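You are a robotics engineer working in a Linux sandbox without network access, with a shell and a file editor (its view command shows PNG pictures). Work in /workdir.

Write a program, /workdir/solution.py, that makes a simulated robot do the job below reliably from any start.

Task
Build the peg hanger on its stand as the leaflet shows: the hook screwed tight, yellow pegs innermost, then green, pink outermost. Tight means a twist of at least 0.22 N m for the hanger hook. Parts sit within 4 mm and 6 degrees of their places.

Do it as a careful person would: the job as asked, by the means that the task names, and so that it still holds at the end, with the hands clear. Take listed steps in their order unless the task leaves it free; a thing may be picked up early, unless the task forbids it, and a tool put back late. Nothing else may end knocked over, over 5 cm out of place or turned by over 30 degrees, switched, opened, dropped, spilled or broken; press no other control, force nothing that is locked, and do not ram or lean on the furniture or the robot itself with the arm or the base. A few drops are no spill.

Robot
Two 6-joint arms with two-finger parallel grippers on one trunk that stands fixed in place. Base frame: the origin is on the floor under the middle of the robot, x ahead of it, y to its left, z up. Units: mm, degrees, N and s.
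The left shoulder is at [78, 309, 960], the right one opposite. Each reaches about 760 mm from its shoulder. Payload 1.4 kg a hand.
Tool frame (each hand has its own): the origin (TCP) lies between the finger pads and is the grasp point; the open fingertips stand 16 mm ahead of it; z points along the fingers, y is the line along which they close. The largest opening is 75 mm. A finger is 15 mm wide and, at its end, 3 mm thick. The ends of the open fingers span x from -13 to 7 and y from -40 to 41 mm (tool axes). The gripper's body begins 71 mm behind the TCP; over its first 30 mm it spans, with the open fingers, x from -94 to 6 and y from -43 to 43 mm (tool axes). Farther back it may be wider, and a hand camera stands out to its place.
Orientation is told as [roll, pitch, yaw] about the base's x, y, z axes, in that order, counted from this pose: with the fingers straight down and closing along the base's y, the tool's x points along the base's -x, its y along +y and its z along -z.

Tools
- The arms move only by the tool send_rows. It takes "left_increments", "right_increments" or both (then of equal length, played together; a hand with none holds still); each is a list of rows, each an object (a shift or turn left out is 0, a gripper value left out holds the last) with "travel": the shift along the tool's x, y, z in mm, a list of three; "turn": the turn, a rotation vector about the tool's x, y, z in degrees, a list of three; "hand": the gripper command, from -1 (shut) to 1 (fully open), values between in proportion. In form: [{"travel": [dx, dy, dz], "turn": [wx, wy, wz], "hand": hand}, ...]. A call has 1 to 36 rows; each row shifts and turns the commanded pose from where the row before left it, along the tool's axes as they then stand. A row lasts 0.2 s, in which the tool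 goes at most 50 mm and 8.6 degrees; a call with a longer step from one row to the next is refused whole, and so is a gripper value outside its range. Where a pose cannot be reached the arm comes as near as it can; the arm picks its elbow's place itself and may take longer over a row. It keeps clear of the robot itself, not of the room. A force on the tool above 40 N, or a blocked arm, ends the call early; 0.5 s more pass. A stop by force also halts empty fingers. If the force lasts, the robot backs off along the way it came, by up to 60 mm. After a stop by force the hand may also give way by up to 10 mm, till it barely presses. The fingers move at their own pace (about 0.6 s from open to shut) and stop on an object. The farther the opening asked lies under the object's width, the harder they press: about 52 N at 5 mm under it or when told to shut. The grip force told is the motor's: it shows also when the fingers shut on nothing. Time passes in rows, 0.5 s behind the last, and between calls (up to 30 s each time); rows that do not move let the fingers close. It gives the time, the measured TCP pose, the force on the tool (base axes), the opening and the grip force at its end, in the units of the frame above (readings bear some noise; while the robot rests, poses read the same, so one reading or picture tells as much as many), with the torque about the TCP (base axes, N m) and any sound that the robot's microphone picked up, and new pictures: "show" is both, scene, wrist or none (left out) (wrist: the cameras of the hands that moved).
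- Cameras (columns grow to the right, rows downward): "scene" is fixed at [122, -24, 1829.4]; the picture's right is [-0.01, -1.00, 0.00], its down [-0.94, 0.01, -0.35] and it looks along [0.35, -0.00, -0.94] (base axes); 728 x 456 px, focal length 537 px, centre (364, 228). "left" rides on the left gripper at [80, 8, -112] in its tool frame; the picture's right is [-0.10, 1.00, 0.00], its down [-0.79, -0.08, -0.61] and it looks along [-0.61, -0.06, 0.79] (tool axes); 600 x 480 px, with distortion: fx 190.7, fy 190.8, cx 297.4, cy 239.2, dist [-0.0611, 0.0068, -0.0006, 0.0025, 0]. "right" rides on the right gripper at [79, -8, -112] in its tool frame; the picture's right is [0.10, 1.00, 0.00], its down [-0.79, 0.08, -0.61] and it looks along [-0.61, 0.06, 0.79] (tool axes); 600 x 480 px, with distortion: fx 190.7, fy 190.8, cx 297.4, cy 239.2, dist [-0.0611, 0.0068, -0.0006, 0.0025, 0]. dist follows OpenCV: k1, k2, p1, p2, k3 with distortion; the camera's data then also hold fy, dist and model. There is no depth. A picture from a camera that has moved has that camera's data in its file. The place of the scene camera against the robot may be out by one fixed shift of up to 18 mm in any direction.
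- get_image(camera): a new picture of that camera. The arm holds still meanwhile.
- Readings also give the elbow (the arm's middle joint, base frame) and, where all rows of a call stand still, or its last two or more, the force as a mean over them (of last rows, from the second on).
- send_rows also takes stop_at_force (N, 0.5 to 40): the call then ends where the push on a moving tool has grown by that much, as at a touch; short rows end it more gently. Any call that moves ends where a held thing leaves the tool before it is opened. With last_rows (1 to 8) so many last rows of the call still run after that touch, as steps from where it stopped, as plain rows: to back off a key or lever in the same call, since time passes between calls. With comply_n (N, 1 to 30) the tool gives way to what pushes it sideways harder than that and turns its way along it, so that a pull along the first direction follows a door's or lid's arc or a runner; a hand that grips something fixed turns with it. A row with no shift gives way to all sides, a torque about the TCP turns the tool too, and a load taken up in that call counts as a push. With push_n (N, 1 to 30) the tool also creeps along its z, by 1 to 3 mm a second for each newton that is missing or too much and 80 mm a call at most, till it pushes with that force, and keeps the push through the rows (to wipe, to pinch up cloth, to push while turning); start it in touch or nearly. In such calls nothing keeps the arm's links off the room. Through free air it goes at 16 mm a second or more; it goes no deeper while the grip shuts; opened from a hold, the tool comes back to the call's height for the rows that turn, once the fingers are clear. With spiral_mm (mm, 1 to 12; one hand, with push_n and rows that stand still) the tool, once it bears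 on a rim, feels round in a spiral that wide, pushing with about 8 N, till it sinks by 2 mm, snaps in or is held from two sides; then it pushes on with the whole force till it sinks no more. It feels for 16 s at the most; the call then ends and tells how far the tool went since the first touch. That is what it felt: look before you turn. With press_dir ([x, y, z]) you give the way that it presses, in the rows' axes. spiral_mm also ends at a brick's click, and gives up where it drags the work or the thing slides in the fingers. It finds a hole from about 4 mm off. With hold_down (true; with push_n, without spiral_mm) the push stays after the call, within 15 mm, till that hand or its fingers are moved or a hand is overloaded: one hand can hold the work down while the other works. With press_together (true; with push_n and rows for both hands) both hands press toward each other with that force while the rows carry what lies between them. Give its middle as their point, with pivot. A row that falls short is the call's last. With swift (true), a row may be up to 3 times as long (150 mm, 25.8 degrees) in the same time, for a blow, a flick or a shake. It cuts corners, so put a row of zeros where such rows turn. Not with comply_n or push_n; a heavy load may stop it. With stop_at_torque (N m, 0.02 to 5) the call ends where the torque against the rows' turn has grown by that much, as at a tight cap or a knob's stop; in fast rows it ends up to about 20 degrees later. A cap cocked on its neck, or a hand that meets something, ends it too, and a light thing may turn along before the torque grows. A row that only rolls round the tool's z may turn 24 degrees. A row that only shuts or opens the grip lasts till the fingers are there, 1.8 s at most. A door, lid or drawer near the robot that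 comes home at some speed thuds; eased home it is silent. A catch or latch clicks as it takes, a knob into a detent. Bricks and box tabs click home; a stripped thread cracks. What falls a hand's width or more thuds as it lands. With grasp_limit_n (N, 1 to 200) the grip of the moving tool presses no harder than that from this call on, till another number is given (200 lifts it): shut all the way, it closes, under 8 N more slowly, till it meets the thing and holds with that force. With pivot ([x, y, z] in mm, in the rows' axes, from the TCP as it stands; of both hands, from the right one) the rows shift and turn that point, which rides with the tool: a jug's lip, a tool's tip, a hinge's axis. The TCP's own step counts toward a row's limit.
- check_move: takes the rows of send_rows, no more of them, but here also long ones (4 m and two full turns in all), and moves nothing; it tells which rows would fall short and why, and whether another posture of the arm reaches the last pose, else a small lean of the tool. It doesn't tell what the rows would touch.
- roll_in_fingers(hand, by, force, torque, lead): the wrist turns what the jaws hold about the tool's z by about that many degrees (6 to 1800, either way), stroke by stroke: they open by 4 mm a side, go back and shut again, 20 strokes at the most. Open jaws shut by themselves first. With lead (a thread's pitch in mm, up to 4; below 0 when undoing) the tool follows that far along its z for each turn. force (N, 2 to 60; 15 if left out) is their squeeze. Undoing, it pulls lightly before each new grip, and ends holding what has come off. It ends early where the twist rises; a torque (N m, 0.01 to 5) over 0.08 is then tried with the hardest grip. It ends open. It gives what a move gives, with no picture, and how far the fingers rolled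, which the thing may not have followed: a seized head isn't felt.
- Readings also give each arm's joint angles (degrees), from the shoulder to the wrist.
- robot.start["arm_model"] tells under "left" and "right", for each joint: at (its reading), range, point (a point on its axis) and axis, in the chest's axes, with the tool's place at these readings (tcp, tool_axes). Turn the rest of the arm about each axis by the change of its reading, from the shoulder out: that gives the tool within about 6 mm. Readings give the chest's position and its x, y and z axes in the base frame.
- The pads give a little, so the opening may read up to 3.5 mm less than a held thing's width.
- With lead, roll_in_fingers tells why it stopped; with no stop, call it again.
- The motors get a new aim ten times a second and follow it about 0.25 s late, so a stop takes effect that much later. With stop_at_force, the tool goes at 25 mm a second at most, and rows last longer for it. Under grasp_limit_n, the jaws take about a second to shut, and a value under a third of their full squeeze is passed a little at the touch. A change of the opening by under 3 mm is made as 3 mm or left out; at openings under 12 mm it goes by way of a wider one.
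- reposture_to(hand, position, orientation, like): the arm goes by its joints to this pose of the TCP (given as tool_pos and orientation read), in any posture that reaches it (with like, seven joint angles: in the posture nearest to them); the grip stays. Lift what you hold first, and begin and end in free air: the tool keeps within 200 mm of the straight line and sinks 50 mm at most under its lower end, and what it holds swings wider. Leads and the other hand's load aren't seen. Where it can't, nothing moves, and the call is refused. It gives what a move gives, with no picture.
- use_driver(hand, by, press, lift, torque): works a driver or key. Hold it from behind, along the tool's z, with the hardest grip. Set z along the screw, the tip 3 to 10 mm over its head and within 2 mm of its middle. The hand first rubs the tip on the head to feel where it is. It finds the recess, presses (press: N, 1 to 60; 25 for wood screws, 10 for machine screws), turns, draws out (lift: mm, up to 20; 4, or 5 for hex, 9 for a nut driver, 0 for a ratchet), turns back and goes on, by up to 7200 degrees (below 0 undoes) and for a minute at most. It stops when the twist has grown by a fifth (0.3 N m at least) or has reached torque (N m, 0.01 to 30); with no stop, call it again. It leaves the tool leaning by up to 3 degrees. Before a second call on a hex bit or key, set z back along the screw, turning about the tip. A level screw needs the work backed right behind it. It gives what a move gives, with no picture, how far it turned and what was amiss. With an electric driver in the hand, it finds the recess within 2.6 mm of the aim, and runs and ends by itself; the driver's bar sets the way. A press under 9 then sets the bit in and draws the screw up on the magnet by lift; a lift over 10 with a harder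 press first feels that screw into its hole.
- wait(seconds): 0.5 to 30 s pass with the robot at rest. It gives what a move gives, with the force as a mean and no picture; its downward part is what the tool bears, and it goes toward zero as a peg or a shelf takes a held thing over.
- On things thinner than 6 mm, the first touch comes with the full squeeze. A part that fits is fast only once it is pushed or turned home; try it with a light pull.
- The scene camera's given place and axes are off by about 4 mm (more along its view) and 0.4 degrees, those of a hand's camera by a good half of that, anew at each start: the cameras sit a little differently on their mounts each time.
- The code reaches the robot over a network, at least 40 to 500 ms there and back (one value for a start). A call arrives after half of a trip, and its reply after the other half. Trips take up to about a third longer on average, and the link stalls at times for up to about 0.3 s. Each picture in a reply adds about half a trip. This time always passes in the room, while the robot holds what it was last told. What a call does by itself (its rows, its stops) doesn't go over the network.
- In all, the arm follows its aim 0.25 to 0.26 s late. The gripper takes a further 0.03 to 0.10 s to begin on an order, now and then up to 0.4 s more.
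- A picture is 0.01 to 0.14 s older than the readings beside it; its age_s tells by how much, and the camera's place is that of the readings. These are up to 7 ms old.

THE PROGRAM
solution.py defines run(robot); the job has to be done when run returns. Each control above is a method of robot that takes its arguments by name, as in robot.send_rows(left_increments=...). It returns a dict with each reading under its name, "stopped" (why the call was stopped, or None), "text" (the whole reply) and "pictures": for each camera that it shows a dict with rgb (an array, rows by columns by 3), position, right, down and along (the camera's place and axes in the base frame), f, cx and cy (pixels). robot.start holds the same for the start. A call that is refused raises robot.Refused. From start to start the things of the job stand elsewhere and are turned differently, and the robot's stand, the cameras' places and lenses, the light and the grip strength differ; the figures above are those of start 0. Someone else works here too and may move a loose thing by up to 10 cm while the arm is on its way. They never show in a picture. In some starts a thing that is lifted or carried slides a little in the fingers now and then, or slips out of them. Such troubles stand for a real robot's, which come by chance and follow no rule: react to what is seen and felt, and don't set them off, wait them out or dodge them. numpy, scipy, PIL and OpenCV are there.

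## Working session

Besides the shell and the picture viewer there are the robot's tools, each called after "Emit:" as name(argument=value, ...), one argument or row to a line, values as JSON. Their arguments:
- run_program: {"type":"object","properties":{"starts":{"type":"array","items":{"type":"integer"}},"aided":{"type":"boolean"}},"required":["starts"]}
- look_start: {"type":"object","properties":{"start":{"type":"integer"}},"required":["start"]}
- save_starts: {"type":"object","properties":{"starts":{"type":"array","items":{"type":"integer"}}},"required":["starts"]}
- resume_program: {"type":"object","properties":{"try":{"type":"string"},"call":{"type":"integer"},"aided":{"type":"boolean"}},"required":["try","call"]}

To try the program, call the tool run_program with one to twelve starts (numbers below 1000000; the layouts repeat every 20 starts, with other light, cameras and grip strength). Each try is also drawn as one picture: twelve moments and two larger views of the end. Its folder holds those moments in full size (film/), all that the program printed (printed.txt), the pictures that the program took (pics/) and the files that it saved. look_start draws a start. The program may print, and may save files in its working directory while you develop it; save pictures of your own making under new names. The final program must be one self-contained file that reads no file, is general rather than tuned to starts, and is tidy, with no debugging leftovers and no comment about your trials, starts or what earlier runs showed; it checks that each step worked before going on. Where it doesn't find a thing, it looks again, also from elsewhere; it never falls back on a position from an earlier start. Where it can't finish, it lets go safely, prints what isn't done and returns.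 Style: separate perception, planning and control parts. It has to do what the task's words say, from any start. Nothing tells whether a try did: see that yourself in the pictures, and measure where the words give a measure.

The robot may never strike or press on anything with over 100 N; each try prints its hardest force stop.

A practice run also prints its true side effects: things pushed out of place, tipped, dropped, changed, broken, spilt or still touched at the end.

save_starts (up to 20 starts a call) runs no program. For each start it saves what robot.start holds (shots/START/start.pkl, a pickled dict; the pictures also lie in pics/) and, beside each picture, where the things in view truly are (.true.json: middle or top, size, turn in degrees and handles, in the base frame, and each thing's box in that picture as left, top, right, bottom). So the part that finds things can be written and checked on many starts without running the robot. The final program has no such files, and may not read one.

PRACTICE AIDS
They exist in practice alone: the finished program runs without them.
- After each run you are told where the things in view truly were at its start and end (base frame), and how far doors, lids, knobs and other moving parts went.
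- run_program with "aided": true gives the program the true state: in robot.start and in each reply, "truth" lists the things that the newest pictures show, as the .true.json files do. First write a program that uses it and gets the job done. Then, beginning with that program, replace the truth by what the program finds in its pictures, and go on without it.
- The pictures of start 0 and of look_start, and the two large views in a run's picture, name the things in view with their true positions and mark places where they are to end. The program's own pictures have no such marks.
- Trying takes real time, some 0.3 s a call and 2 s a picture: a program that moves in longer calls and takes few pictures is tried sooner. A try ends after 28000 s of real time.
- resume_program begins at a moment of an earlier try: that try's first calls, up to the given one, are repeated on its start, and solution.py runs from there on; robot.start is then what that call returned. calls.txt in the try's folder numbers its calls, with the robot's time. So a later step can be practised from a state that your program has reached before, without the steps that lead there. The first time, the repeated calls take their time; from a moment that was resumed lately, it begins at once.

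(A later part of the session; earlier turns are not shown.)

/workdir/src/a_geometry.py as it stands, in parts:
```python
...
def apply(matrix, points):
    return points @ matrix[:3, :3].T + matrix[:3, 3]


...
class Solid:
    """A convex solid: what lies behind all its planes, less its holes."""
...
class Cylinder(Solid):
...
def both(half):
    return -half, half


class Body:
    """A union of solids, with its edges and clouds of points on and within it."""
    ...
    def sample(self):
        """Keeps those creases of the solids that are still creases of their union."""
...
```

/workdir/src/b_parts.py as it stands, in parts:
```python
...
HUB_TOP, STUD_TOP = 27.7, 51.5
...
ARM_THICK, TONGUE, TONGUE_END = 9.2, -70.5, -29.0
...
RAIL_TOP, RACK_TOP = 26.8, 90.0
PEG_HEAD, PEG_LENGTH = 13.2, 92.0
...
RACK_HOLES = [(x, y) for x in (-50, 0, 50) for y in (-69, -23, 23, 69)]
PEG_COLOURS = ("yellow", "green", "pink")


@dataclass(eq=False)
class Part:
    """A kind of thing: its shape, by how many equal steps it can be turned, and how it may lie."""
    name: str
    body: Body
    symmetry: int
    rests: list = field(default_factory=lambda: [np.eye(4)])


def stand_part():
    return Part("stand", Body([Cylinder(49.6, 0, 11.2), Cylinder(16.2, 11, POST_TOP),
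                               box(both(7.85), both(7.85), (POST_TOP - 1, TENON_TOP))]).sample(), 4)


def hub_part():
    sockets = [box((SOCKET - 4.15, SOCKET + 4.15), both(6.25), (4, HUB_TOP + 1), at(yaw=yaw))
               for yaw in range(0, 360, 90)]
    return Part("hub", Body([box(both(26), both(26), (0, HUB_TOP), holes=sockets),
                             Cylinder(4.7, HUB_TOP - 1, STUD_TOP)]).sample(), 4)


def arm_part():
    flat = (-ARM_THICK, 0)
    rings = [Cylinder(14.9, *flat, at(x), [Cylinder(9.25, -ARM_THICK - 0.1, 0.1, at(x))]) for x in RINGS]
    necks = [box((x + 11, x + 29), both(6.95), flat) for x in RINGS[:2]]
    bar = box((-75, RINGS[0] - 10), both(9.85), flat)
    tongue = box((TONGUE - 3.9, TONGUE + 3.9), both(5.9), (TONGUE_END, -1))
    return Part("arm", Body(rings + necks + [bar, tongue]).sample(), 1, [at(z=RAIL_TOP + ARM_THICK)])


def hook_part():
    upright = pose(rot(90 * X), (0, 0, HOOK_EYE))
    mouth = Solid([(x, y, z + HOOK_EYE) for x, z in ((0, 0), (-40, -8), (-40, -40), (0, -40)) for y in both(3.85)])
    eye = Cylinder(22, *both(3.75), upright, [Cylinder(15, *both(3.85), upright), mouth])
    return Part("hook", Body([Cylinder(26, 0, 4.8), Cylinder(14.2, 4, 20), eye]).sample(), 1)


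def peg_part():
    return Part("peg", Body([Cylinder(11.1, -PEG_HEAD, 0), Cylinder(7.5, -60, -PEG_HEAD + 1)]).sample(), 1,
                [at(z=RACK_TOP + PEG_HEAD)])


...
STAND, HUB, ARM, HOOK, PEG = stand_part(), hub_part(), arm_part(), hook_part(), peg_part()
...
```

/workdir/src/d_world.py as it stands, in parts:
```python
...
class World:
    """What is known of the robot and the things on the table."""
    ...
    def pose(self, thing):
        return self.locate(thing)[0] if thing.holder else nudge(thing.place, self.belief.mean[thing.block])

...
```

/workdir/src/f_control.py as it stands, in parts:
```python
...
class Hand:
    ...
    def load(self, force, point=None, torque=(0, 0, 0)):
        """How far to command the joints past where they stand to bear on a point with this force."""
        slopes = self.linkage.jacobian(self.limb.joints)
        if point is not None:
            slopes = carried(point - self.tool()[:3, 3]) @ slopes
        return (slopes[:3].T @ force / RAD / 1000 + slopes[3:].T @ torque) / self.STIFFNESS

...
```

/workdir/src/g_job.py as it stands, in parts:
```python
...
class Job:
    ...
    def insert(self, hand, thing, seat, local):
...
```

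```bash
cd /workdir; cat src/f_control.py src/g_job.py; cat dev/hooks.py dev/lib.py; cat solution.py
```

```text
# ======================================================================================
# Control
# ======================================================================================

class Setback(Exception):
    """A step did not work; the job looks again and tries anew."""


class Hand:
    """Drives one soft arm.  Its joints stick, so fine moves carry a small tremor that dies away."""
    STIFFNESS = np.array([80, 80, 80, 10, 10, 10]) * RAD
    FRICTION = np.array([0.25, 0.2, 0.25, 0.42, 0.55, 0.38])
    FRICTION_PER_LOAD = np.array([0, 0.09, 0.06, 0.25, 0.2, 0])
    TREMOR_SIGNS = np.array([1, 1, -1, -1, -1, 1])

    def __init__(self, robot, world, side):
        self.robot, self.world, self.side = robot, world, side
        self.limb = world.limbs[side]
        self.linkage = self.limb.linkage
        self.aim, self.target, self.trim = told_pose(robot.start, side), self.limb.joints, np.zeros(6)
        self.reply = robot.start

    def take(self, reply):
        self.reply = reply
        for side, limb in self.world.limbs.items():
            limb.note(limb.linkage.backward(told_pose(reply, side)))
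            limb.opening = reply[side + "_gripper_width"]
        if reply["stopped"]:
            self.aim, self.target = told_pose(reply, self.side), self.limb.joints
            raise Setback(reply["stopped"])

    def anchor(self):
        """Makes the robot's commanded pose known: the rows only add to it."""
        self.take(self.robot.reposture_to(hand=self.side, position=self.reply[self.side + "_tool_pos"],
                                          orientation=self.reply[self.side + "_orientation"],
                                          like=self.reply[self.side + "_joint angles"]))

    def send(self, path, opening=None):
        """Commands these joint angles, one after the other."""
        rows = []
        for joints in path:
            limits = self.linkage.limits
            goal = self.linkage.forward(np.clip(joints + self.trim, limits[:, 0] + 0.5, limits[:, 1] - 0.5))
            start, twist = self.aim, between(self.aim, goal)
            count = int(max(norm(twist[:3]) / 48, norm(twist[3:]) / 8.3)) + 1
            for share in np.arange(1, count + 1) / count:
                ahead = nudge(start, share * twist)
                step = between(np.eye(4), inverse(self.aim) @ ahead)
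                rows.append({"travel": step[:3].tolist(), "turn": step[3:].tolist()})
                self.aim = ahead
        if opening is not None:
            rows[0]["hand"] = 2 * opening / FULL_OPENING - 1
        for first in range(0, len(rows), 36):
            self.take(self.robot.send_rows(**{self.side + "_increments": rows[first:first + 36]}))

    def trembling(self, path, calming=9, strength=1.4):
        """The path with a tremor on it, which fades while the arm stays at its end."""
        sizes = np.r_[np.full(len(path), strength), np.linspace(strength, 0.6, calming), 0]
        path = list(path) + [path[-1]] * (calming + 1)
        tremor = self.TREMOR_SIGNS * (self.FRICTION + self.FRICTION_PER_LOAD * np.abs(self.limb.gravity(self.target)))
        return [joints + tremor * size * (-1) ** row for row, (joints, size) in enumerate(zip(path, sizes))]

    def tool(self):
        return self.limb.tool()[0]

    def sweep(self, waypoints, opening=None):
        """A quick move through free air."""
        path = spaced(self.linkage, [self.target] + waypoints, 30, 7)
        self.target = waypoints[-1]
        self.send(path + self.trembling(path[-1:], 7, 1.5), opening)

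    def line(self, goal, step):
        start = self.limb.chain(self.target)[0]
        twist = between(start, goal)
        count = int(max(norm(twist[:3]), 2 * norm(twist[3:])) / step) + 1
        return [self.limb.joints_for(nudge(start, twist * (row + 1) / count)) for row in range(count)]

    def glide(self, goal, step=4.0, force=0.0):
        """A slow straight move, which may end pressing down with a force."""
        path = self.line(goal, step)
        self.target = path[-1]
        self.send(self.trembling(path + [self.target + self.load(-force * Z) * share for share in (0.5, 1) if force]))

    def load(self, force, point=None, torque=(0, 0, 0)):
        """How far to command the joints past where they stand to bear on a point with this force."""
        slopes = self.linkage.jacobian(self.limb.joints)
        if point is not None:
            slopes = carried(point - self.tool()[:3, 3]) @ slopes
        return (slopes[:3].T @ force / RAD / 1000 + slopes[3:].T @ torque) / self.STIFFNESS

    def settle(self, goal, across=0.8, upright=1.5, point=None, tries=4):
        """Brings the tool, or a point that it carries, to rest at the goal in free air."""
        point = goal[:3, 3] if point is None else point
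        for _ in range(tries):
            self.glide(goal, 8)
            self.trim = np.clip(self.trim + 0.35 * (self.target - self.limb.joints), -0.8, 0.8)
            miss = (carried(point - goal[:3, 3]) @ self.linkage.jacobian(self.target) @ (self.target - self.limb.joints))[:3]
            LOG("settle", miss, self.target - self.limb.joints, self.trim, self.limb.gravity(self.target)[1:4])
            if norm(miss[:2]) < across and abs(miss[2]) < upright:
                return

    def relax(self):
        """Takes all load off the arm where it stands."""
        self.target = self.limb.joints
        self.send(self.trembling([self.target], 4, 0.9))

    def fingers(self, opening):
        self.send([self.target] * 5, opening)

    def view(self):
        return self.world.view(self.side, self.robot.get_image(camera=self.side)["pictures"][self.side])


def LOG(*arguments):
    pass


# ======================================================================================
# The job
# ======================================================================================

PARKED = np.array([-55.0, 5, 95, 80, 90, 0])


@dataclass
class Seat:
    """A place for a part on another thing: its poses there, how deep it goes in, and its leading point."""
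    base: Thing
    poses: list
    depth: float
    tip: np.ndarray
    force: float = 0.0


class Job:
    def __init__(self, robot):
        self.robot, self.world = robot, World(robot.start)
        self.planner = Planner(self.world)
        self.hands = {side: Hand(robot, self.world, side) for side in self.world.limbs}
        new = self.world.new
        self.leaflet, self.rack, self.stand = new(LEAFLET, "white"), new(RACK, "wood"), new(STAND, "wood", loose=False)
        self.hub, self.hook, self.rails = new(HUB, "white"), new(HOOK, "white"), new(RAILS, "wood")
        self.arms = [new(ARM, "blue") for _ in range(4)]
        self.pegs = [new(PEG, colour) for colour in PEG_COLOURS for _ in range(4)]

    def search(self, view):
        world = self.world
        for things in ([self.leaflet], [self.rack], [self.stand], [self.hub], [self.hook], self.arms):
            world.discover(view, things)
        if self.rack.place is not None:
            world.read_rack(view, self.rack, self.pegs)

    def look(self, hand, *things):
        """Takes a hand's picture and measures the stand, these things and the held one."""
        view, held = hand.view(), self.world.held_by(hand.limb)
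        things = dict.fromkeys(thing for thing in (self.stand, *things, held) if thing and thing.place is not None)
        seen = {thing: self.world.measure(view, thing) for thing in things}
        SHOW(view, things)
        return seen

    def go(self, hand, tool, opening=None):
        self.travel(hand, hand.limb.joints_for(tool), opening)

    def travel(self, hand, joints, opening=None):
        waypoints = self.planner.route(hand.limb, joints, opening)
        if waypoints is None:
            raise Setback("no clear way")
        hand.sweep(waypoints, opening)

    def park(self, hand):
        if np.abs(hand.target - PARKED).max() > 3:
            self.travel(hand, PARKED)

    def survey(self):
        world = self.world
        for hand in self.hands.values():
            hand.anchor()
            hand.sweep([PARKED])
        self.search(world.view("scene", self.robot.get_image(camera="scene")["pictures"]["scene"]))
        for side, sign in (("right", -1), ("left", 1)):
            hand = self.hands[side]
            for x, y, z, heading, tilt in ((370, 250, 960, 0, 35), (450, 330, 930, -50, 30), (400, 110, 910, -15, 40)):
                self.go(hand, pose(rot(sign * heading * Z) @ rot((180 - tilt) * Y), (x, sign * y, z)))
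                view = hand.view()
                for thing in sorted(world.known(), key=lambda thing: (thing is not self.stand, thing.part is PEG)):
                    if norm(world.pose(thing)[:3, 3] - view.told[:3, 3]) < 480 or thing is self.stand:
                        world.measure(view, thing)
                self.search(view)
                SHOW(view, world.known())
            if side == "right":
                self.park(hand)
        middle = np.mean([world.pose(arm)[:3, 3] for arm in self.arms], axis=0)
        world.put(self.rails, pose(world.pose(self.arms[0])[:3, :3], (*middle[:2], TABLE)), RESTING, world.locate(self.arms[0]))

    def nearby(self, thing, count=2):
        place = self.world.pose(thing)[:3, 3]
        others = [other for other in self.world.known(thing, self.leaflet, self.rails) if not other.holder]
        return sorted(others, key=lambda other: norm(self.world.pose(other)[:3, 3] - place))[:count]

    def pick(self, hand, thing, grasp, lift):
        world = self.world
        planned = world.pose(thing) @ grasp.tool
        self.go(hand, shifted(planned, 25 * Z), grasp.opening)
        for rise in (18, 0, 0, 0):
            if not self.look(hand, *self.nearby(thing), thing)[thing] and rise:
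                raise Setback(f"the {thing} is not where it was")
            goal = world.pose(thing) @ grasp.tool
            miss = between(hand.tool(), goal)
            LOG("pick", rise, miss, between(planned, goal))
            if norm(miss[:2]) < 1.8 and abs(miss[2]) < 1.6:
                break
            hand.settle(shifted(goal, rise * Z), 1.2, 2.5 if rise else 1.2)
        hand.fingers(0)
        LOG("shut", hand.limb.opening, grasp.width)
        place, jacobian = world.locate(thing)
        world.put(thing, place, spread(1.2, 2), (place, jacobian), hand.limb)
        hand.glide(shifted(hand.tool(), lift * Z), 5)
        if not self.look(hand)[thing]:
            raise Setback(f"the {thing} did not come along")
        LOG("grip", between(inverse(grasp.tool), world.grip(thing)))

    def release(self, hand, thing, opening):
        hand.relax()
        hand.fingers(opening)
        place, jacobian = self.world.locate(thing)
        self.world.put(thing, place, spread(1.5, 2.5), (place, jacobian))
        hand.glide(shifted(hand.tool(), 25 * Z), 6)

    def insert(self, hand, thing, seat, local):
        world = self.world

        def seated():
            return world.pose(seat.base) @ local

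        def tool_for(rise, aside=np.zeros(3)):
            return shifted(seated(), rise * Z + aside) @ inverse(world.grip(thing))

        def tip_miss():
            return apply(world.pose(thing), seat.tip) - apply(seated(), seat.tip)

        self.go(hand, tool_for(seat.depth + 20))
        self.look(hand, seat.base)
        for attempt in range(8):
            for _ in range(3):
                hand.settle(tool_for(seat.depth + 4), 0.6, 2, apply(seated(), seat.tip + (seat.depth + 4) * Z))
                self.look(hand, seat.base)
                LOG("hover", tip_miss(), between(seated(), world.pose(thing))[3:])
                if norm(tip_miss()[:2]) < 0.8:
                    break
            aside = rot(137 * attempt * Z) @ X * 0.8 * np.sqrt(attempt)
            hand.glide(tool_for(seat.depth - 5, aside), 1.5, 1.5)
            LOG("try", aside, tip_miss(), hand.reply[hand.side + "_ft_force"])
            if tip_miss()[2] < seat.depth - 3:
                break
        else:
            raise Setback("no entry")
        for force in (2, 5, 10, 18):
            hand.glide(tool_for(max(0, tip_miss()[2] - 10)), 2.5, force)
            LOG("push", force, tip_miss(), hand.reply[hand.side + "_ft_force"], hand.reply["text"].splitlines()[-2:])
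        hand.relax()
        self.look(hand, seat.base)
        LOG("home", tip_miss(), between(seated(), world.pose(thing))[3:])


def SHOW(*arguments):
    pass
"""development logging"""
import lib,time,pickle,traceback
from lib import *
T0=time.time();F=open('log.txt','w');J=None;N=[0];buf=[]
def log(*a):
    if buf:print('   see',' | '.join(buf),file=F);buf.clear()
    if a:print(f'[{time.time()-T0:.0f}]',*a,file=F,flush=True)
def trace(view,thing,fit,place,expected):
    if fit:d=between(place,fit.pose);s=d+fit.pull;buf.append(f'{thing.part.name} {fit.quality:.2f}/{fit.seen:.1f} {norm(d[:3]):.1f} X{s@np.linalg.solve(expected+fit.covariance,s):.0f}')
    else:buf.append(thing.part.name+' -')
def show(view,things):
    W=J.world;N[0]+=1;buf.insert(0,f'#{N[0]}');log()
    things=[t for t in things if t.place is not None];view.pose=W.camera(view)[0]
    im=cv2.resize(view.image.astype(np.uint8),None,fx=2,fy=2,interpolation=cv2.INTER_CUBIC)
    for t in things:
        M=W.pose(t)
        for p in view.project(apply(M,W.matcher(view,t).features(M)[0])):cv2.circle(im,tuple(np.round(((p+.5)*2-.5)*16).astype(int)),10,(255,0,0),-1,cv2.LINE_AA,4)
    if view.camera!='scene':im=im[::-1,::-1]
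    cv2.imwrite(f'o{N[0]:03d}.jpg',im[...,::-1])
    pickle.dump(dict(camera=view.camera,rgb=view.image.astype(np.uint8),pose=view.pose,told=view.told,focal=view.focal,middle=view.middle,dist=view.distortion,things=[(t.part.name,t.colour,W.pose(t),bool(t.holder),t in things) for t in W.known()],tools={k:(l.tool()[0],l.opening) for k,l in W.limbs.items()}),open(f'v{N[0]:03d}.pkl','wb'))
lib.LOG=log;lib.TRACE=trace;lib.SHOW=show
def job(robot):
    global J
    J=Job(robot);return J
def dump(name):
    W=J.world
    pickle.dump(dict(mean=W.belief.mean,cov=W.belief.covariance,things=[(t.place,t.holder and t.holder.side,t.done) for t in W.things],hands={k:(h.aim,h.target,h.trim,h.limb.joints,h.limb.opening) for k,h in J.hands.items()},calls=len(CALLS)),open(name+'.pkl','wb'));log('DUMP',name,'time',max(h.reply['time'] for h in J.hands.values()))
CALLS=[]
def restore(robot,path,start):
    global J
    now=robot.start
    class R:
        def __getattr__(s,k):return getattr(robot,k)
    r=R();r.start=pickle.load(open(start,'rb'));J=Job(r);W=J.world;d=pickle.load(open(path,'rb'))
    W.belief.mean,W.belief.covariance=d['mean'],d['cov']
    for t,(p,h,dn) in zip(W.things,d['things']):t.place,t.holder,t.done=p,h and W.limbs[h],dn
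    for k,h in J.hands.items():h.aim,h.target,h.trim,h.limb.joints,h.limb.opening=d['hands'][k];h.reply=now
    return J
"""loads the source pieces into one namespace"""
import glob,sys,pickle,time
for _f in sorted(glob.glob('/workdir/src/[a-z]_*.py')):
    exec(compile(open(_f).read(),_f,'exec'),globals())
np.set_printoptions(suppress=True,linewidth=200,precision=2)
def overlay(view,items,sc=2,crop=None,screens=()):
    im=cv2.resize(view.image.astype(np.uint8),None,fx=sc,fy=sc,interpolation=cv2.INTER_CUBIC)
    for it in items:
        part,M=it[:2];col=it[2] if len(it)>2 else (255,0,0)
        pts=Matcher(view,part,'blue',[s for s in screens if not(s[0] is part.body and np.allclose(s[1],M,atol=12))]).features(M)[0]
        for p in view.project(apply(M,pts)):cv2.circle(im,tuple(np.round(((p+.5)*sc-.5)*16).astype(int)),11,col,-1,cv2.LINE_AA,4)
    if view.camera!='scene':im=im[::-1,::-1]
    if crop:im=im[crop[1]*sc:crop[3]*sc,crop[0]*sc:crop[2]*sc]
    return np.ascontiguousarray(im)
def tile(ims,cols,out):
    from PIL import Image
    h=max(i.shape[0] for i in ims);w=max(i.shape[1] for i in ims);W=np.zeros((h*((len(ims)+cols-1)//cols),w*cols,3),np.uint8)
    for i,m in enumerate(ims):W[i//cols*h:i//cols*h+m.shape[0],i%cols*w:i%cols*w+m.shape[1]]=m
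    Image.fromarray(W).save(out)
def yawof(M):return np.degrees(np.arctan2(M[1,0],M[0,0]))
PARTS={p.name:p for p in(STAND,HUB,ARM,HOOK,PEG,RACK,RAILS,LEAFLET)}
def loadview(f):
    d=pickle.load(open(f,'rb'));P=d['pose']
    v=View(d['camera'],dict(rgb=d['rgb'],f=d['focal'][0],fy=d['focal'][1],cx=d['middle'][0]+.5,cy=d['middle'][1]+.5,dist=d['dist'],right=P[:3,0],down=P[:3,1],along=P[:3,2],position=P[:3,3]))
    return v,d
def screens_of(d,skip):
    s=[(PARTS[n].body,M,-.15) for i,(n,c,M,h,u) in enumerate(d['things']) if i!=skip]
    for k,(t,o) in d['tools'].items():s+=[(b,m,1.5 if k==d['camera'] else 6) for b,m in hand_at(t,o)[:3 if k==d['camera'] else 4]]
    return s
import sys;sys.path.insert(0,'/workdir/dev')
import hooks
from hooks import *
def run(robot):
    pickle.dump(dict(robot.start),open('start.pkl','wb'))
    J=job(robot);W=J.world;log(time.time())
    try:
        J.survey();dump('survey')
        R,L=J.hands['right'],J.hands['left'];J.park(L)
        peg=min(J.pegs[:4],key=lambda t:norm(W.pose(t)[:2,3]-(460,-231)))
        c=J.planner.options(peg,W.pose(peg),[W.pose(peg)],(95,95),[R.limb]);log(c.grasp.tool)
        try:J.pick(R,peg,c.grasp,95)
        except Setback:pass
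        def tl(az,tilt,p):return pose(rot(az*Z)@rot((180-tilt)*Y),p)
        J.go(R,tl(45,20,(420,-60,960)));J.look(R)
        J.go(L,tl(-45,40,(380,-15,1000)));J.look(L,peg)
        J.go(L,tl(-85,40,(415,0,1000)));J.look(L,peg)
        J.go(L,tl(-45,40,(380,-15,1000)))
        J.go(R,tl(90,20,(420,-60,960)));J.look(R);J.look(L,peg)
        J.go(R,tl(0,20,(420,-60,960)));J.look(R);J.look(L,peg)
        J.go(R,tl(45,50,(420,-60,960)));J.look(R);J.look(L,peg)
        J.park(L)
        for p,az,t in(((560,0,900),40,35),((620,80,960),35,50),((430,-100,900),20,25)):
            J.go(R,tl(az,t,p))
            for i in range(5):R.settle(tl(az,t,p+RANDOM.normal(size=3)*3),tries=1)
    except Exception:log(traceback.format_exc())
    log(time.time())
```

View /workdir/start0/pics/000_scene.png

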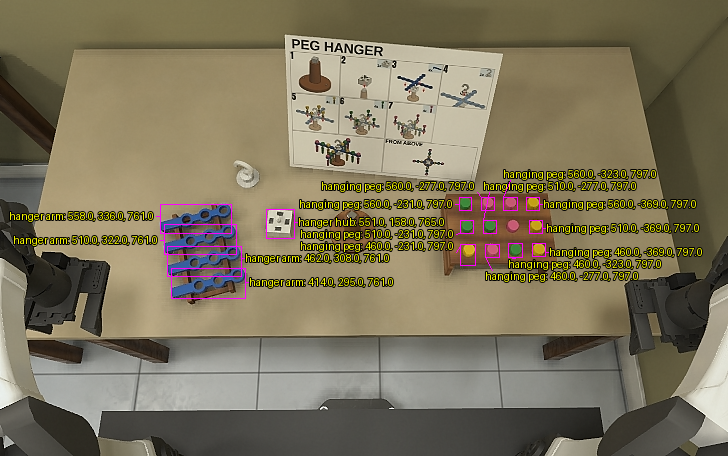

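```bash
cd /workdir; ls runs runs/009_start20 v pics | head -150; cat runs/009_start20/log.txt | cut -c1-220 | head -90; cat dev/h3.py dev/vw.py
```

```text
pics:

runs:
002_start9
003_start0
004_start0
005_start20
006_start20
007_start20
008_start20
009_start20
010_start21
010_start22
011_start21

runs/009_start20:
arm0.pkl
calls.txt
film
film.png
hub.pkl
log.txt
o001.jpg
o002.jpg
o003.jpg
o004.jpg
o005.jpg
o006.jpg
o007.jpg
o008.jpg
o009.jpg
o010.jpg
o011.jpg
o012.jpg
o013.jpg
o014.jpg
o015.jpg
o016.jpg
o017.jpg
o018.jpg
o019.jpg
o020.jpg
o021.jpg
o022.jpg
o023.jpg
o024.jpg
o025.jpg
o026.jpg
o027.jpg
o028.jpg
o029.jpg
o030.jpg
o031.jpg
o032.jpg
o033.jpg
pics
printed.txt
solution.py
start.pkl
survey.pkl
v001.pkl
v002.pkl
v003.pkl
v004.pkl
v005.pkl
v006.pkl
v007.pkl
v008.pkl
v009.pkl
v010.pkl
v011.pkl
v012.pkl
v013.pkl
v014.pkl
v015.pkl
v016.pkl
v017.pkl
v018.pkl
v019.pkl
v020.pkl
v021.pkl
v022.pkl
v023.pkl
v024.pkl
v025.pkl
v026.pkl
v027.pkl
v028.pkl
v029.pkl
v030.pkl
v031.pkl
v032.pkl
v033.pkl

v:
a.png
b.png
m0.png
m1.png
m2.png
m3.png
   see #1 | peg 0.91/0.5 1.1 X1 | peg 1.00/0.4 0.7 X0 | peg 0.86/0.5 0.5 X0 | peg 1.00/0.4 0.6 X0 | peg 0.92/0.6 0.6 X0 | peg 0.96/0.6 0.2 X0 | peg 0.81/0.6 0.2 X0 | peg 0.92/0.4 0.4 X0 | peg 1.00/0.4 0.4 X0 | peg 1.00/0
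   see #2 | stand 0.90/0.6 7.6 X1 | rack 0.75/0.9 2.9 X4 | peg 0.79/0.4 0.7 X6 | peg 0.79/0.6 2.4 X10 | peg 0.95/0.4 0.2 X1 | peg 0.77/0.6 1.4 X12 | peg 0.80/0.5 0.3 X0 | peg 0.94/0.4 0.1 X0 | peg 0.98/0.4 0.2 X0 | peg 0
   see #3 | stand 0.91/1.0 3.7 X2 | leaflet 0.88/0.7 5.4 X32 | rack 0.85/0.6 2.4 X2 | hub 0.81/1.0 0.5 X1 | peg 0.73/0.4 0.6 X1 | peg 0.63/0.4 0.7 X2 | peg 0.59/0.8 0.6 X1 | peg 0.78/0.4 0.3 X1 | peg 0.91/0.4 0.5 X2 | pe
   see #4 | stand 0.85/1.0 8.3 X2 | hub 0.70/1.0 2.2 X2 | arm 0.82/1.0 1.2 X6 | arm 0.88/1.0 0.6 X3 | arm 0.88/1.0 1.3 X1 | arm 0.70/1.0 2.3 X2
   see #5 | stand 0.91/0.6 2.1 X2 | hub 0.62/1.0 1.6 X1 | hook 0.77/0.7 1.7 X2 | arm 0.79/1.0 0.9 X1 | arm 0.77/1.0 1.5 X1 | arm 0.87/1.0 1.3 X1 | arm 0.84/1.0 1.0 X2
   see #6 | stand 0.86/1.0 2.2 X1 | hub 0.91/1.0 0.5 X0 | hook 0.79/1.0 1.5 X1 | arm 0.91/1.0 0.6 X4 | arm 0.89/0.8 0.3 X1 | arm 0.94/0.6 0.8 X1 | arm 0.85/1.0 1.4 X2 | peg 0.75/0.5 1.1 X2 | peg 0.72/0.5 0.8 X1 | peg 0.6
[32] DUMP survey time 52.2
[32] white leaflet [666.31 -70.24 746.14] -6.5
[32] wood rack [ 505.68 -302.67  740.34] 179.6
[32] wood stand [532.91  -2.24 739.74] 45.5
[32] white hub [549.63 155.76 740.03] -4.4
[32] white hook [666.98 235.   739.64] -112.4
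[32] wood rails [485.59 313.89 740.  ] -74.3
[32] blue arm [509.86 320.61 775.95] -74.3
[32] blue arm [461.51 307.25 776.21] -74.5
[32] blue arm [413.23 293.94 776.42] -74.6
[32] blue arm [557.78 333.78 775.67] -74.4
[32] yellow peg [ 554.95 -371.14  843.7 ] 179.8
[32] yellow peg [ 505.4  -371.    843.78] 179.5
[32] yellow peg [ 456.26 -232.97  843.43] 179.5
[32] yellow peg [ 455.3  -370.74  843.91] 179.4
[32] green peg [ 556.38 -233.53  843.1 ] 179.9
[32] green peg [ 506.49 -233.3   843.27] 179.3
[32] green peg [ 506.02 -279.35  843.5 ] 179.5
[32] green peg [ 455.85 -324.92  843.6 ] 179.7
[32] pink peg [ 556.07 -279.49  843.39] 179.8
[32] pink peg [ 555.69 -325.32  843.5 ] 179.6
[32] pink peg [ 505.72 -325.08  843.65] 179.5
[32] pink peg [ 456.1  -278.79  843.47] 179.3
   see #7 | stand 0.72/1.0 0.7 X1 | hook 0.95/0.2 0.7 X2 | hub 0.69/1.0 0.4 X0
[35] pick 18 [ -0.19   0.43 -26.25  -0.08  -0.15   0.02] [-0.32 -0.07  0.02 -0.01 -0.03 -0.02]
[36] settle [ 0.61  0.66 -1.29] [-0.01  0.07 -0.01 -0.08  0.04 -0.05]
   see #8 | stand 0.74/1.0 0.4 X0 | hook - | hub 0.71/1.0 0.4 X4
[37] pick 0 [  0.86   0.59 -19.04   0.05   0.07  -0.09] [-0.04 -0.26  0.05 -0.02  0.15 -0.11]
[38] settle [-2.33  0.03 -3.1 ] [-0.01  0.16  0.05 -0.06 -0.02 -0.02]
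[39] settle [ 0.38 -0.08  0.99] [ 0.    0.15 -0.03  0.06  0.04 -0.  ]
   see #9 | stand 0.76/1.0 1.2 X2 | hook - | hub 0.56/1.0 0.6 X8
[40] pick 0 [ 0.32 -0.64  0.96  0.01  0.28  0.  ] [ 0.22 -0.39  0.05  0.02  0.34 -0.14]
[42] shut 51.7 52
   see #10 | stand 0.75/1.0 0.9 X1 | hub 0.69/0.8 1.5 X1
[46] grip [-0.71  0.74 -0.85  0.49  0.7   0.24]
   see #11 | stand 0.83/0.9 1.7 X1 | hub 0.82/0.8 0.4 X1
[56] settle [ 2.75 -2.3   2.69] [ 0.02  0.16 -0.18 -0.07  0.03  0.03]
[59] settle [ 0.91 -0.98  2.83] [ 0.04  0.15 -0.36  0.04  0.05  0.01]
[62] settle [ 1.21 -0.94  2.24] [ 0.04  0.14 -0.47  0.05  0.03  0.07]
[65] settle [ 0.89 -0.6   3.35] [ 0.05  0.01 -0.46  0.    0.06  0.06]
   see #12 | stand 0.80/0.8 1.0 X1 | hub 0.79/0.8 0.2 X1
[66] hover [-0.86  1.36 13.55] [0.34 0.28 0.28]
[69] settle [ 1.19 -0.7   3.12] [ 0.06 -0.1  -0.44 -0.07  0.09  0.04]
[72] settle [ 0.61 -0.43  2.21] [ 0.05 -0.21 -0.37 -0.16  0.06  0.09]
[75] settle [ 1.05 -0.34  2.22] [ 0.03 -0.33 -0.28 -0.3   0.02  0.08]
[77] settle [ 0.15 -0.29  2.19] [ 0.03 -0.4  -0.3  -0.26 -0.    0.1 ]
   see #13 | stand 0.84/0.8 1.4 X1 | hub 0.76/0.8 0.2 X0
[78] hover [ 0.1   1.83 14.44] [0.32 0.02 0.16]
[81] settle [ 0.47 -0.92  3.  ] [ 0.05 -0.47 -0.38 -0.21 -0.02  0.07]
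[84] settle [ 1.21 -0.38  1.9 ] [ 0.05 -0.51 -0.43 -0.24  0.03  0.09]
[87] settle [1.27 0.79 0.98] [ 0.03 -0.51 -0.49 -0.21  0.1   0.05]
[89] settle [ 0.58 -0.57  0.69] [ 0.05 -0.53 -0.49 -0.27  0.15  0.05]
   see #14 | stand 0.81/0.8 0.5 X1 | hub 0.75/0.8 0.1 X0
[90] hover [-0.95  1.11 16.09] [0.15 0.18 0.08]
[95] try [0. 0. 0.] [-0.69 -0.05  7.27] [-3.3, 1.9, -1.4]
[98] push 2 [-0.6  -0.15 -0.37] [-2.1, 0.4, 0.7] ['chest position: [0.0, 0.1, 960.1]', 'chest axes: [[1.0, 0.0, 0.0], [0.0, 1.0, 0.0], [0.0, 0.0, 1.0]]']
[102] push 5 [-0.84  0.21 -1.15] [0.4, -0.9, 3.5] ['chest position: [0.0, 0.1, 960.1]', 'chest axes: [[1.0, 0.0, 0.0001], [0.0, 1.0, 0.0], [-0.0001, 0.0, 1.0]]']
[105] push 10 [-0.92  1.11 -2.51] [2.2, -0.9, 8.9] ['chest position: [-0.1, 0.1, 960.1]', 'chest axes: [[1.0, 0.0, 0.0002], [0.0, 1.0, 0.0], [-0.0002, 0.0, 1.0]]']
[109] push 18 [-3.48  1.95 -5.03] [1.4, -1.5, 15.9] ['chest position: [-0.2, 0.1, 960.1]', 'chest axes: [[1.0, 0.0, 0.0002], [0.0, 1.0, 0.0], [-0.0002, 0.0, 1.0]]']
   see #15 | stand 0.79/0.7 0.5 X0 | hub 0.78/0.8 0.2 X0
[112] home [-0.38  0.28  0.4 ] [ 0.13 -0.32  0.49]
   see #16 | stand 0.82/0.7 0.7 X1 | hub 0.65/1.0 1.2 X1
[117] hub on stand [-0.09  0.3  -0.11  0.78 -0.02  0.48]
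[117] DUMP hub time 142.4
[118] arm [-16.44  -0.76  -0.  ] 29.8 135.10315777155384
   see #17 | arm 0.88/0.8 1.8 X1 | arm 0.87/1.0 0.4 X1 | arm 0.88/0.9 0.4 X1
[122] pick 18 [ -4.38   0.76 -27.36   0.11   0.78  -0.1 ] [-0.71  0.16  0.01 -0.11  0.01 -0.14]
[124] settle [-3.73 -0.53 -5.1 ] [ 0.07 -0.29 -0.49 -0.13  0.16  0.03]
[125] settle [-2.01 -0.53 -2.63] [ 0.08 -0.2  -0.42 -0.13  0.15 -0.06]
[126] settle [-1.3  -0.43 -1.34] [ 0.1  -0.15 -0.4  -0.08  0.15 -0.07]
[128] settle [-1.11 -0.43 -1.64] [ 0.11 -0.07 -0.41 -0.03  0.15 -0.03]
   see #18 | arm 0.88/0.8 1.2 X1 | arm 0.89/1.0 0.3 X0 | arm 0.88/1.0 0.1 X1
[129] pick 0 [ -1.4   -0.22 -19.76   0.05   0.5    0.03] [-0.69  0.27  0.   -0.14  0.08 -0.18]
[130] settle [-1.08  1.03 -1.67] [ 0.06 -0.04 -0.33 -0.09  0.13 -0.04]
[131] settle [-0.87  0.03 -0.67] [ 0.06  0.01 -0.35 -0.02  0.15 -0.02]
   see #19 | arm 0.88/0.7 0.5 X0 | arm 0.85/0.9 0.2 X0 | arm 0.82/1.0 0.2 X1
[132] pick 0 [-1.29 -0.99 -0.64  0.21  0.5  -0.05] [-0.63  0.22  0.   -0.16  0.12 -0.21]
[133] shut 28.2 29.8
   see #20 | arm 0.82/0.8 0.6 X0
[137] grip [ 1.15  1.02  0.21  0.06 -0.24  0.13]
   see #21 | stand 0.94/0.5 1.6 X1 | hub 0.62/0.4 1.6 X9 | arm 0.77/0.8 0.4 X2
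[145] settle [-2.18 -0.45 -2.24] [ 0.09  0.05 -0.29  0.02  0.08 -0.08]
[147] settle [-0.06 -0.14 -0.11] [ 0.11  0.08 -0.35  0.07  0.12 -0.12]
   see #22 | stand 0.87/0.5 1.2 X1 | hub 0.81/0.4 3.3 X8 | arm 0.79/0.8 0.2 X2
import sys;sys.path.insert(0,'/workdir/dev')
from lib import *
import json
print({p.name:len(g) for p,g in GRASPS.items()})
def desc(c,place):
    if c is None:return 'None'
    def d(M):
        t=M@c.grasp.tool;return f'az{np.degrees(np.arctan2(t[0,1]*-1,t[1,1])):.0f} tl{np.degrees(np.arccos(-t[2,2])):.0f}'
    return f'{c.limb.side[0]} {c.score:.1f} w{c.grasp.width:.0f} at{c.grasp.tool[:3,3].round()} {d(place)} > {d(c.goal)}'
for n in map(int,sys.argv[1:]):
    st=pickle.load(open(f'/workdir/shots/{n}/start.pkl','rb'));W=World(st);tr=json.load(open(f'/workdir/shots/{n}/pics/000_scene.true.json'))['things']
    for k,l in W.limbs.items():l.joints=np.array([-50,5,95,80,90,0.])
    def add(p,c,M):t=W.new(p,c);W.put(t,M,np.zeros(6));return t
    stand=add(STAND,'wood',at(535,0,740,45));hub=[add(HUB,'white',at(*t['centre'][:2],740,t['yaw'])) for t in tr if 'hub' in t['name']]
    arms=[add(ARM,'blue',at(*t['centre'][:2],776,t['yaw'])) for t in tr if 'arm' in t['name']]
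    if len(arms)==4:M=W.pose(arms[0]).copy();M[:3,3]=np.mean([W.pose(a)[:3,3] for a in arms],0);M[2,3]=740;add(RAILS,'wood',M)
    P=Planner(W);t=time.time();S=W.pose(stand)@at(z=POST_TOP)
    if hub:print(n,'hub',W.pose(hub[0])[:3,3],desc(P.options(hub[0],W.pose(hub[0]),[S@at(yaw=a) for a in range(0,360,90)],(25,30)),W.pose(hub[0])),round(time.time()-t,1));W.put(hub[0],S,np.zeros(6))
    for a in arms[:1]:
        for y in (90,270):t=time.time();print('   arm',y+45,round(yawof(W.pose(a))),desc(P.options(a,W.pose(a),[S@at(yaw=y)@at(SOCKET-TONGUE,0,HUB_TOP+ARM_THICK)],(35,35)),W.pose(a)),round(time.time()-t,1))
"""usage: vw.py cols scale crop files(v###.pkl or o###.jpg)..., crop in 1x upright pixels"""
import sys,pickle,cv2,numpy as np
cols,sc=int(sys.argv[1]),float(sys.argv[2]);c=[int(x) for x in sys.argv[3].split(',')];ims=[]
for f in sys.argv[4:]:
    if f.endswith('pkl'):d=pickle.load(open(f,'rb'));im=d['rgb'][...,::-1];im=im if d['camera']=='scene' else im[::-1,::-1];k=1
    else:im=cv2.imread(f);k=2 if f.endswith('jpg') else 1
    im=cv2.resize(np.ascontiguousarray(im[c[1]*k:c[3]*k,c[0]*k:c[2]*k]),None,fx=sc/k,fy=sc/k,interpolation=cv2.INTER_CUBIC if sc>=k else cv2.INTER_AREA)
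    cv2.putText(im,f.split('/')[-1],(3,14),0,.5,(0,0,255),1);ims.append(im)
h=max(i.shape[0] for i in ims);w=max(i.shape[1] for i in ims);W=np.zeros((h*((len(ims)+cols-1)//cols),w*cols,3),np.uint8)
for i,m in enumerate(ims):W[i//cols*h:i//cols*h+m.shape[0],i%cols*w:i%cols*w+m.shape[1]]=m
cv2.imwrite('/workdir/v/a.png',W)
```

```bash
cd /workdir; ls runs/003_start0 runs/003_start0/pics runs/004_start0/pics runs/005_start20/pics | head -120; cat runs/003_start0/solution.py | head -60
```

```text
runs/003_start0:
calls.txt
film
film.png
log.pkl
pics
printed.txt
solution.py

runs/003_start0/pics:
000_left.json
000_left.png
000_right.json
000_right.png
000_scene.json
000_scene.png
001_left.json
001_left.png
004_left.json
004_left.png
005_left.json
005_left.png
007_left.json
007_left.png
008_left.json
008_left.png
009_left.json
009_left.png
010_left.json
010_left.png
012_left.json
012_left.png
013_left.json
013_left.png
014_left.json
014_left.png
015_left.json
015_left.png
017_left.json
017_left.png
018_left.json
018_left.png
019_right.json
019_right.png
021_right.json
021_right.png
022_right.json
022_right.png
023_right.json
023_right.png
024_right.json
024_right.png
026_right.json
026_right.png
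027_right.json
027_right.png
028_scene.json
028_scene.png

runs/004_start0/pics:
000_left.json
000_left.png
000_right.json
000_right.png
000_scene.json
000_scene.png

runs/005_start20/pics:
000_left.json
000_left.png
000_right.json
000_right.png
000_scene.json
000_scene.png
002_left.json
002_left.png
004_right.json
004_right.png
005_left.json
005_left.png
006_right.json
006_right.png
007_left.json
007_left.png
008_right.json
008_right.png
009_left.json
009_left.png
010_right.json
010_right.png
013_right.json
013_right.png
015_right.json
015_right.png
017_right.json
017_right.png
019_right.json
019_right.png
020_right.json
020_right.png
021_right.json
021_right.png
024_left.json
024_left.png
025_left.json
025_left.png
026_left.json
026_left.png
028_left.json
028_left.png
029_left.json
029_left.png
030_left.json
030_left.png
031_left.json
031_left.png
033_left.json
033_left.png
034_left.json
034_left.png
import sys,os
sys.path.insert(0,'/workdir/dev')
from rob import *
def run(robot):
    print(os.getcwd(),os.cpu_count(),[m for m in dir(robot) if not m.startswith('_')])
    b=Bot(robot)
    def look(k,p,az,tilt,back=60,up=0,tag=''):
        R=tilted(az,tilt);G=T(R,np.array(p,float)-R[:,2]*back+[0,0,up])
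        q,e=b.arm[k].ik(G);print('ik',round(e,1))
        r=b.go(k,G,tag=tag,show='wrist');return r
    r=look('left',[480,300,780],0,10,120,tag='arms')
    print(r['text']);print({k:v for k,v in r.items() if k not in('text','pictures')})
    r=b.go('left',b.cmd['left'],tag='still')
    r=b.go('left',b.cmd['left'],tag='still')
    look('left',[480,300,780],0,10,50,tag='arms')
    look('left',[500,340,780],-60,20,50,tag='arms')
    look('left',[551,158,790],-20,30,120,tag='hub')
    look('left',[551,158,790],-20,30,40,tag='hub')
    look('left',[551,158,790],-20,30,120,tag='hub')
    look('left',[650,235,830],-10,45,70,tag='hook')
    look('left',[650,235,830],-10,45,40,tag='hook')
    look('left',[525,0,850],-30,30,130,tag='stand')
    look('left',[525,0,850],-30,30,30,tag='stand')
    look('left',[525,0,850],-30,50,30,tag='stand')
    look('left',[600,0,950],-30,50,80,tag='leaf')
    look('left',[350,350,1000],0,10,0,tag='home')
    look('right',[510,-300,845],0,10,120,tag='pegs')
    look('right',[510,-300,845],0,10,40,tag='pegs')
    look('right',[440,-300,845],0,40,60,tag='pegs')
    look('right',[525,0,900],30,30,130,tag='stand')
    look('right',[525,0,850],30,30,30,tag='stand')
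    look('right',[630,-60,930],20,50,20,tag='leaf')
    look('right',[350,-350,1000],0,10,0,tag='home')
    r=b.pic('scene');print(r['text'],r.keys())
    b.save()
```

```bash
cd /workdir; python dev/vw.py 2 1.3 0,0,600,480 runs/003_start0/pics/017_left.png runs/003_start0/pics/026_right.png; python - <<'E'
import cv2
im=cv2.imread('/workdir/v/a.png')[::-1,::-1]
cv2.imwrite('/workdir/v/a.png',im)
E
```

```text
(no output)
```

View /workdir/v/a.png

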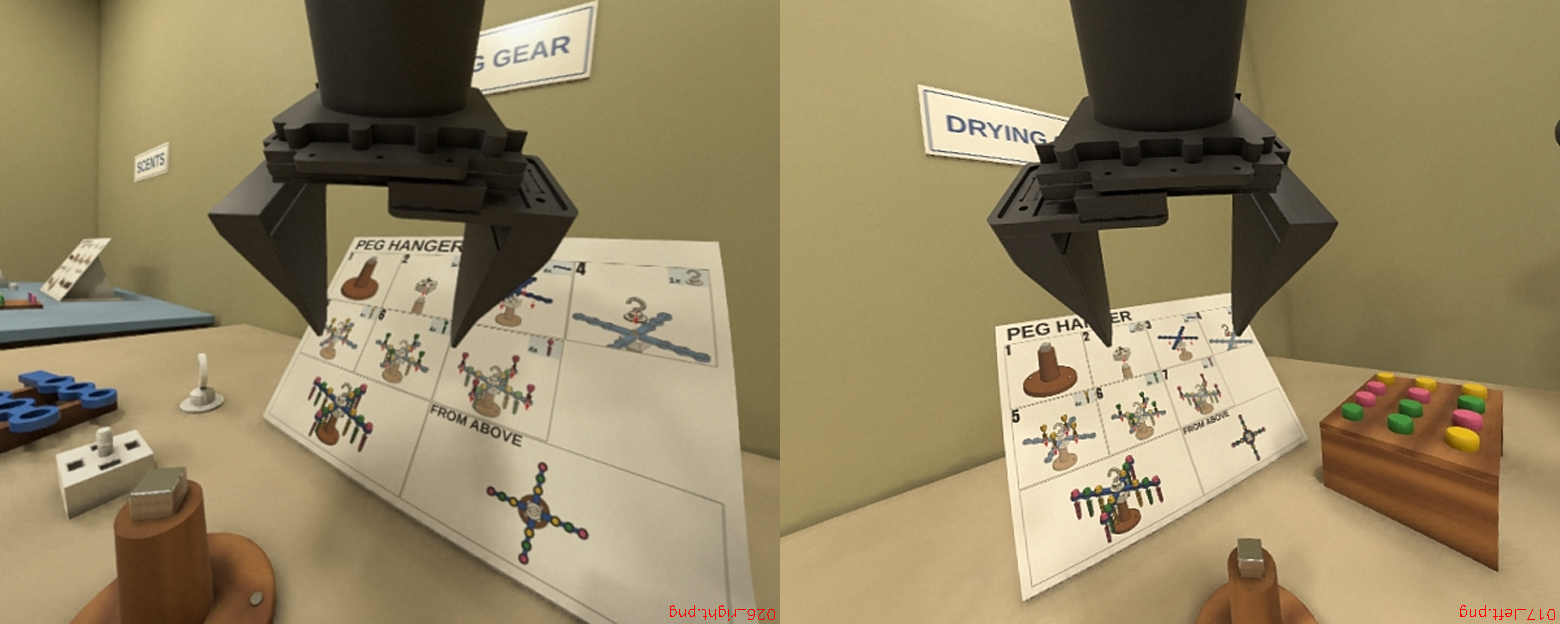

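```bash
cd /workdir; mkdir -p bak; cp -r src bak/src_0; python - <<'E'
import re
p='src/b_parts.py';s=open(p).read()
s=s.replace('''    rests: list = field(default_factory=lambda: [np.eye(4)])

''','''    rests: list = field(default_factory=lambda: [np.eye(4)])


def lying(body, *downs):
    """The poses in which a body lies on the table with about these of its directions downward."""
    planes = ConvexHull(body.corners).equations
    centre = body.core.mean(0)
    feet = centre - (planes[:, :3] @ centre + planes[:, 3])[:, None] * planes[:, :3]
    stable = planes[(feet @ planes[:, :3].T + planes[:, 3]).max(1) < 0.3]
    faces = [stable[(stable[:, :3] @ down).argmax()] for down in downs]
    return [pose(Rotation.align_vectors(-Z, face[:3])[0].as_matrix(), -face[3] * Z) for face in faces]

''')
s=s.replace('''    return Part("hub", Body([box(both(26), both(26), (0, HUB_TOP), holes=sockets),
                             Cylinder(4.7, HUB_TOP - 1, STUD_TOP)]).sample(), 4)''','''    body = Body([box(both(26), both(26), (0, HUB_TOP), holes=sockets), Cylinder(4.7, HUB_TOP - 1, STUD_TOP)]).sample()
    return Part("hub", body, 4, lying(body, -Z, X, X + 1.2 * Z))''')
s=s.replace('''    return Part("arm", Body(rings + necks + [bar, tongue]).sample(), 1, [at(z=RAIL_TOP + ARM_THICK)])''','''    body = Body(rings + necks + [bar, tongue]).sample()
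    return Part("arm", body, 1, lying(body, -Z, Y, -Y, Z))''')
s=s.replace('''    return Part("hook", Body([Cylinder(26, 0, 4.8), Cylinder(14.2, 4, 20), eye]).sample(), 1)''','''    body = Body([Cylinder(26, 0, 4.8), Cylinder(14.2, 4, 20), eye]).sample()
    return Part("hook", body, 1, lying(body, -Z, Y + 0.3 * Z, 0.3 * Z - Y))''')
s=s.replace('''    return Part("peg", Body([Cylinder(11.1, -PEG_HEAD, 0), Cylinder(7.5, -60, -PEG_HEAD + 1)]).sample(), 1,
                [at(z=RACK_TOP + PEG_HEAD)])''','''    jaws = Solid([(x, y, z) for x in both(4.5) for half, z in ((7.7, -38), (5, -82), (2.2, -PEG_LENGTH)) for y in both(half)])
    body = Body([Cylinder(11.1, -PEG_HEAD, 0), Cylinder(8.2, -23, -PEG_HEAD + 1), Cylinder(2, -40, -22), jaws]).sample()
    return Part("peg", body, 1, lying(body, X, Y))''')
s=s.replace('''PEG_COLOURS = ("yellow", "green", "pink")
''','''PEG_COLOURS = ("yellow", "green", "pink")
ON_RAILS = at(z=RAIL_TOP + ARM_THICK)
''')
open(p,'w').write(s)
E
python - <<'E'
import sys;sys.path.insert(0,'/workdir/dev')
from lib import *
for p in (HUB,ARM,HOOK,PEG):
    print(p.name,p.body.core.mean(0),len(p.body.cloud))
    for r in p.rests:print('  ',r[2,:3],r[2,3],apply(r,p.body.corners)[:,2].min())
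st=pickle.load(open('/workdir/shots/0/start.pkl','rb'));W=World(st)
print(W.limbs['left'].linkage.limits,W.limbs['left'].linkage.points,W.limbs['left'].linkage.tool)
E
grep -n -i "short\|clear\|near" runs/011_start21/calls.txt | head; tail -5 runs/011_start21/calls.txt | cut -c1-300
```

```text
hub [ 1.46  1.01 14.48] 1378
   [0. 0. 1.] 0.0 0.0
   [-1.  0.  0.] 26.0 0.0
   [-0.74  0.   -0.67] 37.8523374646804 0.0
arm [-16.75  -0.02  -5.91] 1450
   [-0.14  0.    0.99] 19.475426458916463 -7.105427357601002e-15
   [-0. -1.  0.] 14.9 -1.7763568394002505e-15
   [0. 1. 0.] 14.9 -1.7763568394002505e-15
   [-0.  0. -1.] 0.0 -9.144882872011946e-15
hook [ 0.05 -0.49 14.12] 1008
   [0. 0. 1.] -0.0 0.0
   [ 0.05 -0.95 -0.3 ] 26.19067506144079 0.0
   [ 0.05  0.95 -0.3 ] 26.190675061440785 -4.973799150320701e-14
peg [  0.26   0.62 -30.65] 648
   [-1.    0.    0.08] 11.968903881169002 0.0
   [-0.   -1.    0.09] 12.22240217646964 -1.4210854715202004e-14
[[-148.  173.]
 [ -88.  118.]
 [  15.  175.]
 [ -88.   88.]
 [   2.  178.]
 [-118.  118.]] [[  60.    299.89  919.2 ]
 [  80.04  299.89  960.1 ]
 [  80.04  299.89 1224.11]
 [ 324.96  299.89 1284.15]
 [ 398.96  299.89 1284.15]
 [ 434.27  299.89 1284.15]] [[   0.      0.      1.    565.33]
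 [   0.      1.     -0.    299.89]
 [  -1.      0.      0.   1240.16]
 [   0.      0.      0.      1.  ]]
61 172.8 s send_rows
62 175.6 s send_rows
63 178.3 s send_rows
64 181.1 s send_rows
65 183.9 s send_rows
```

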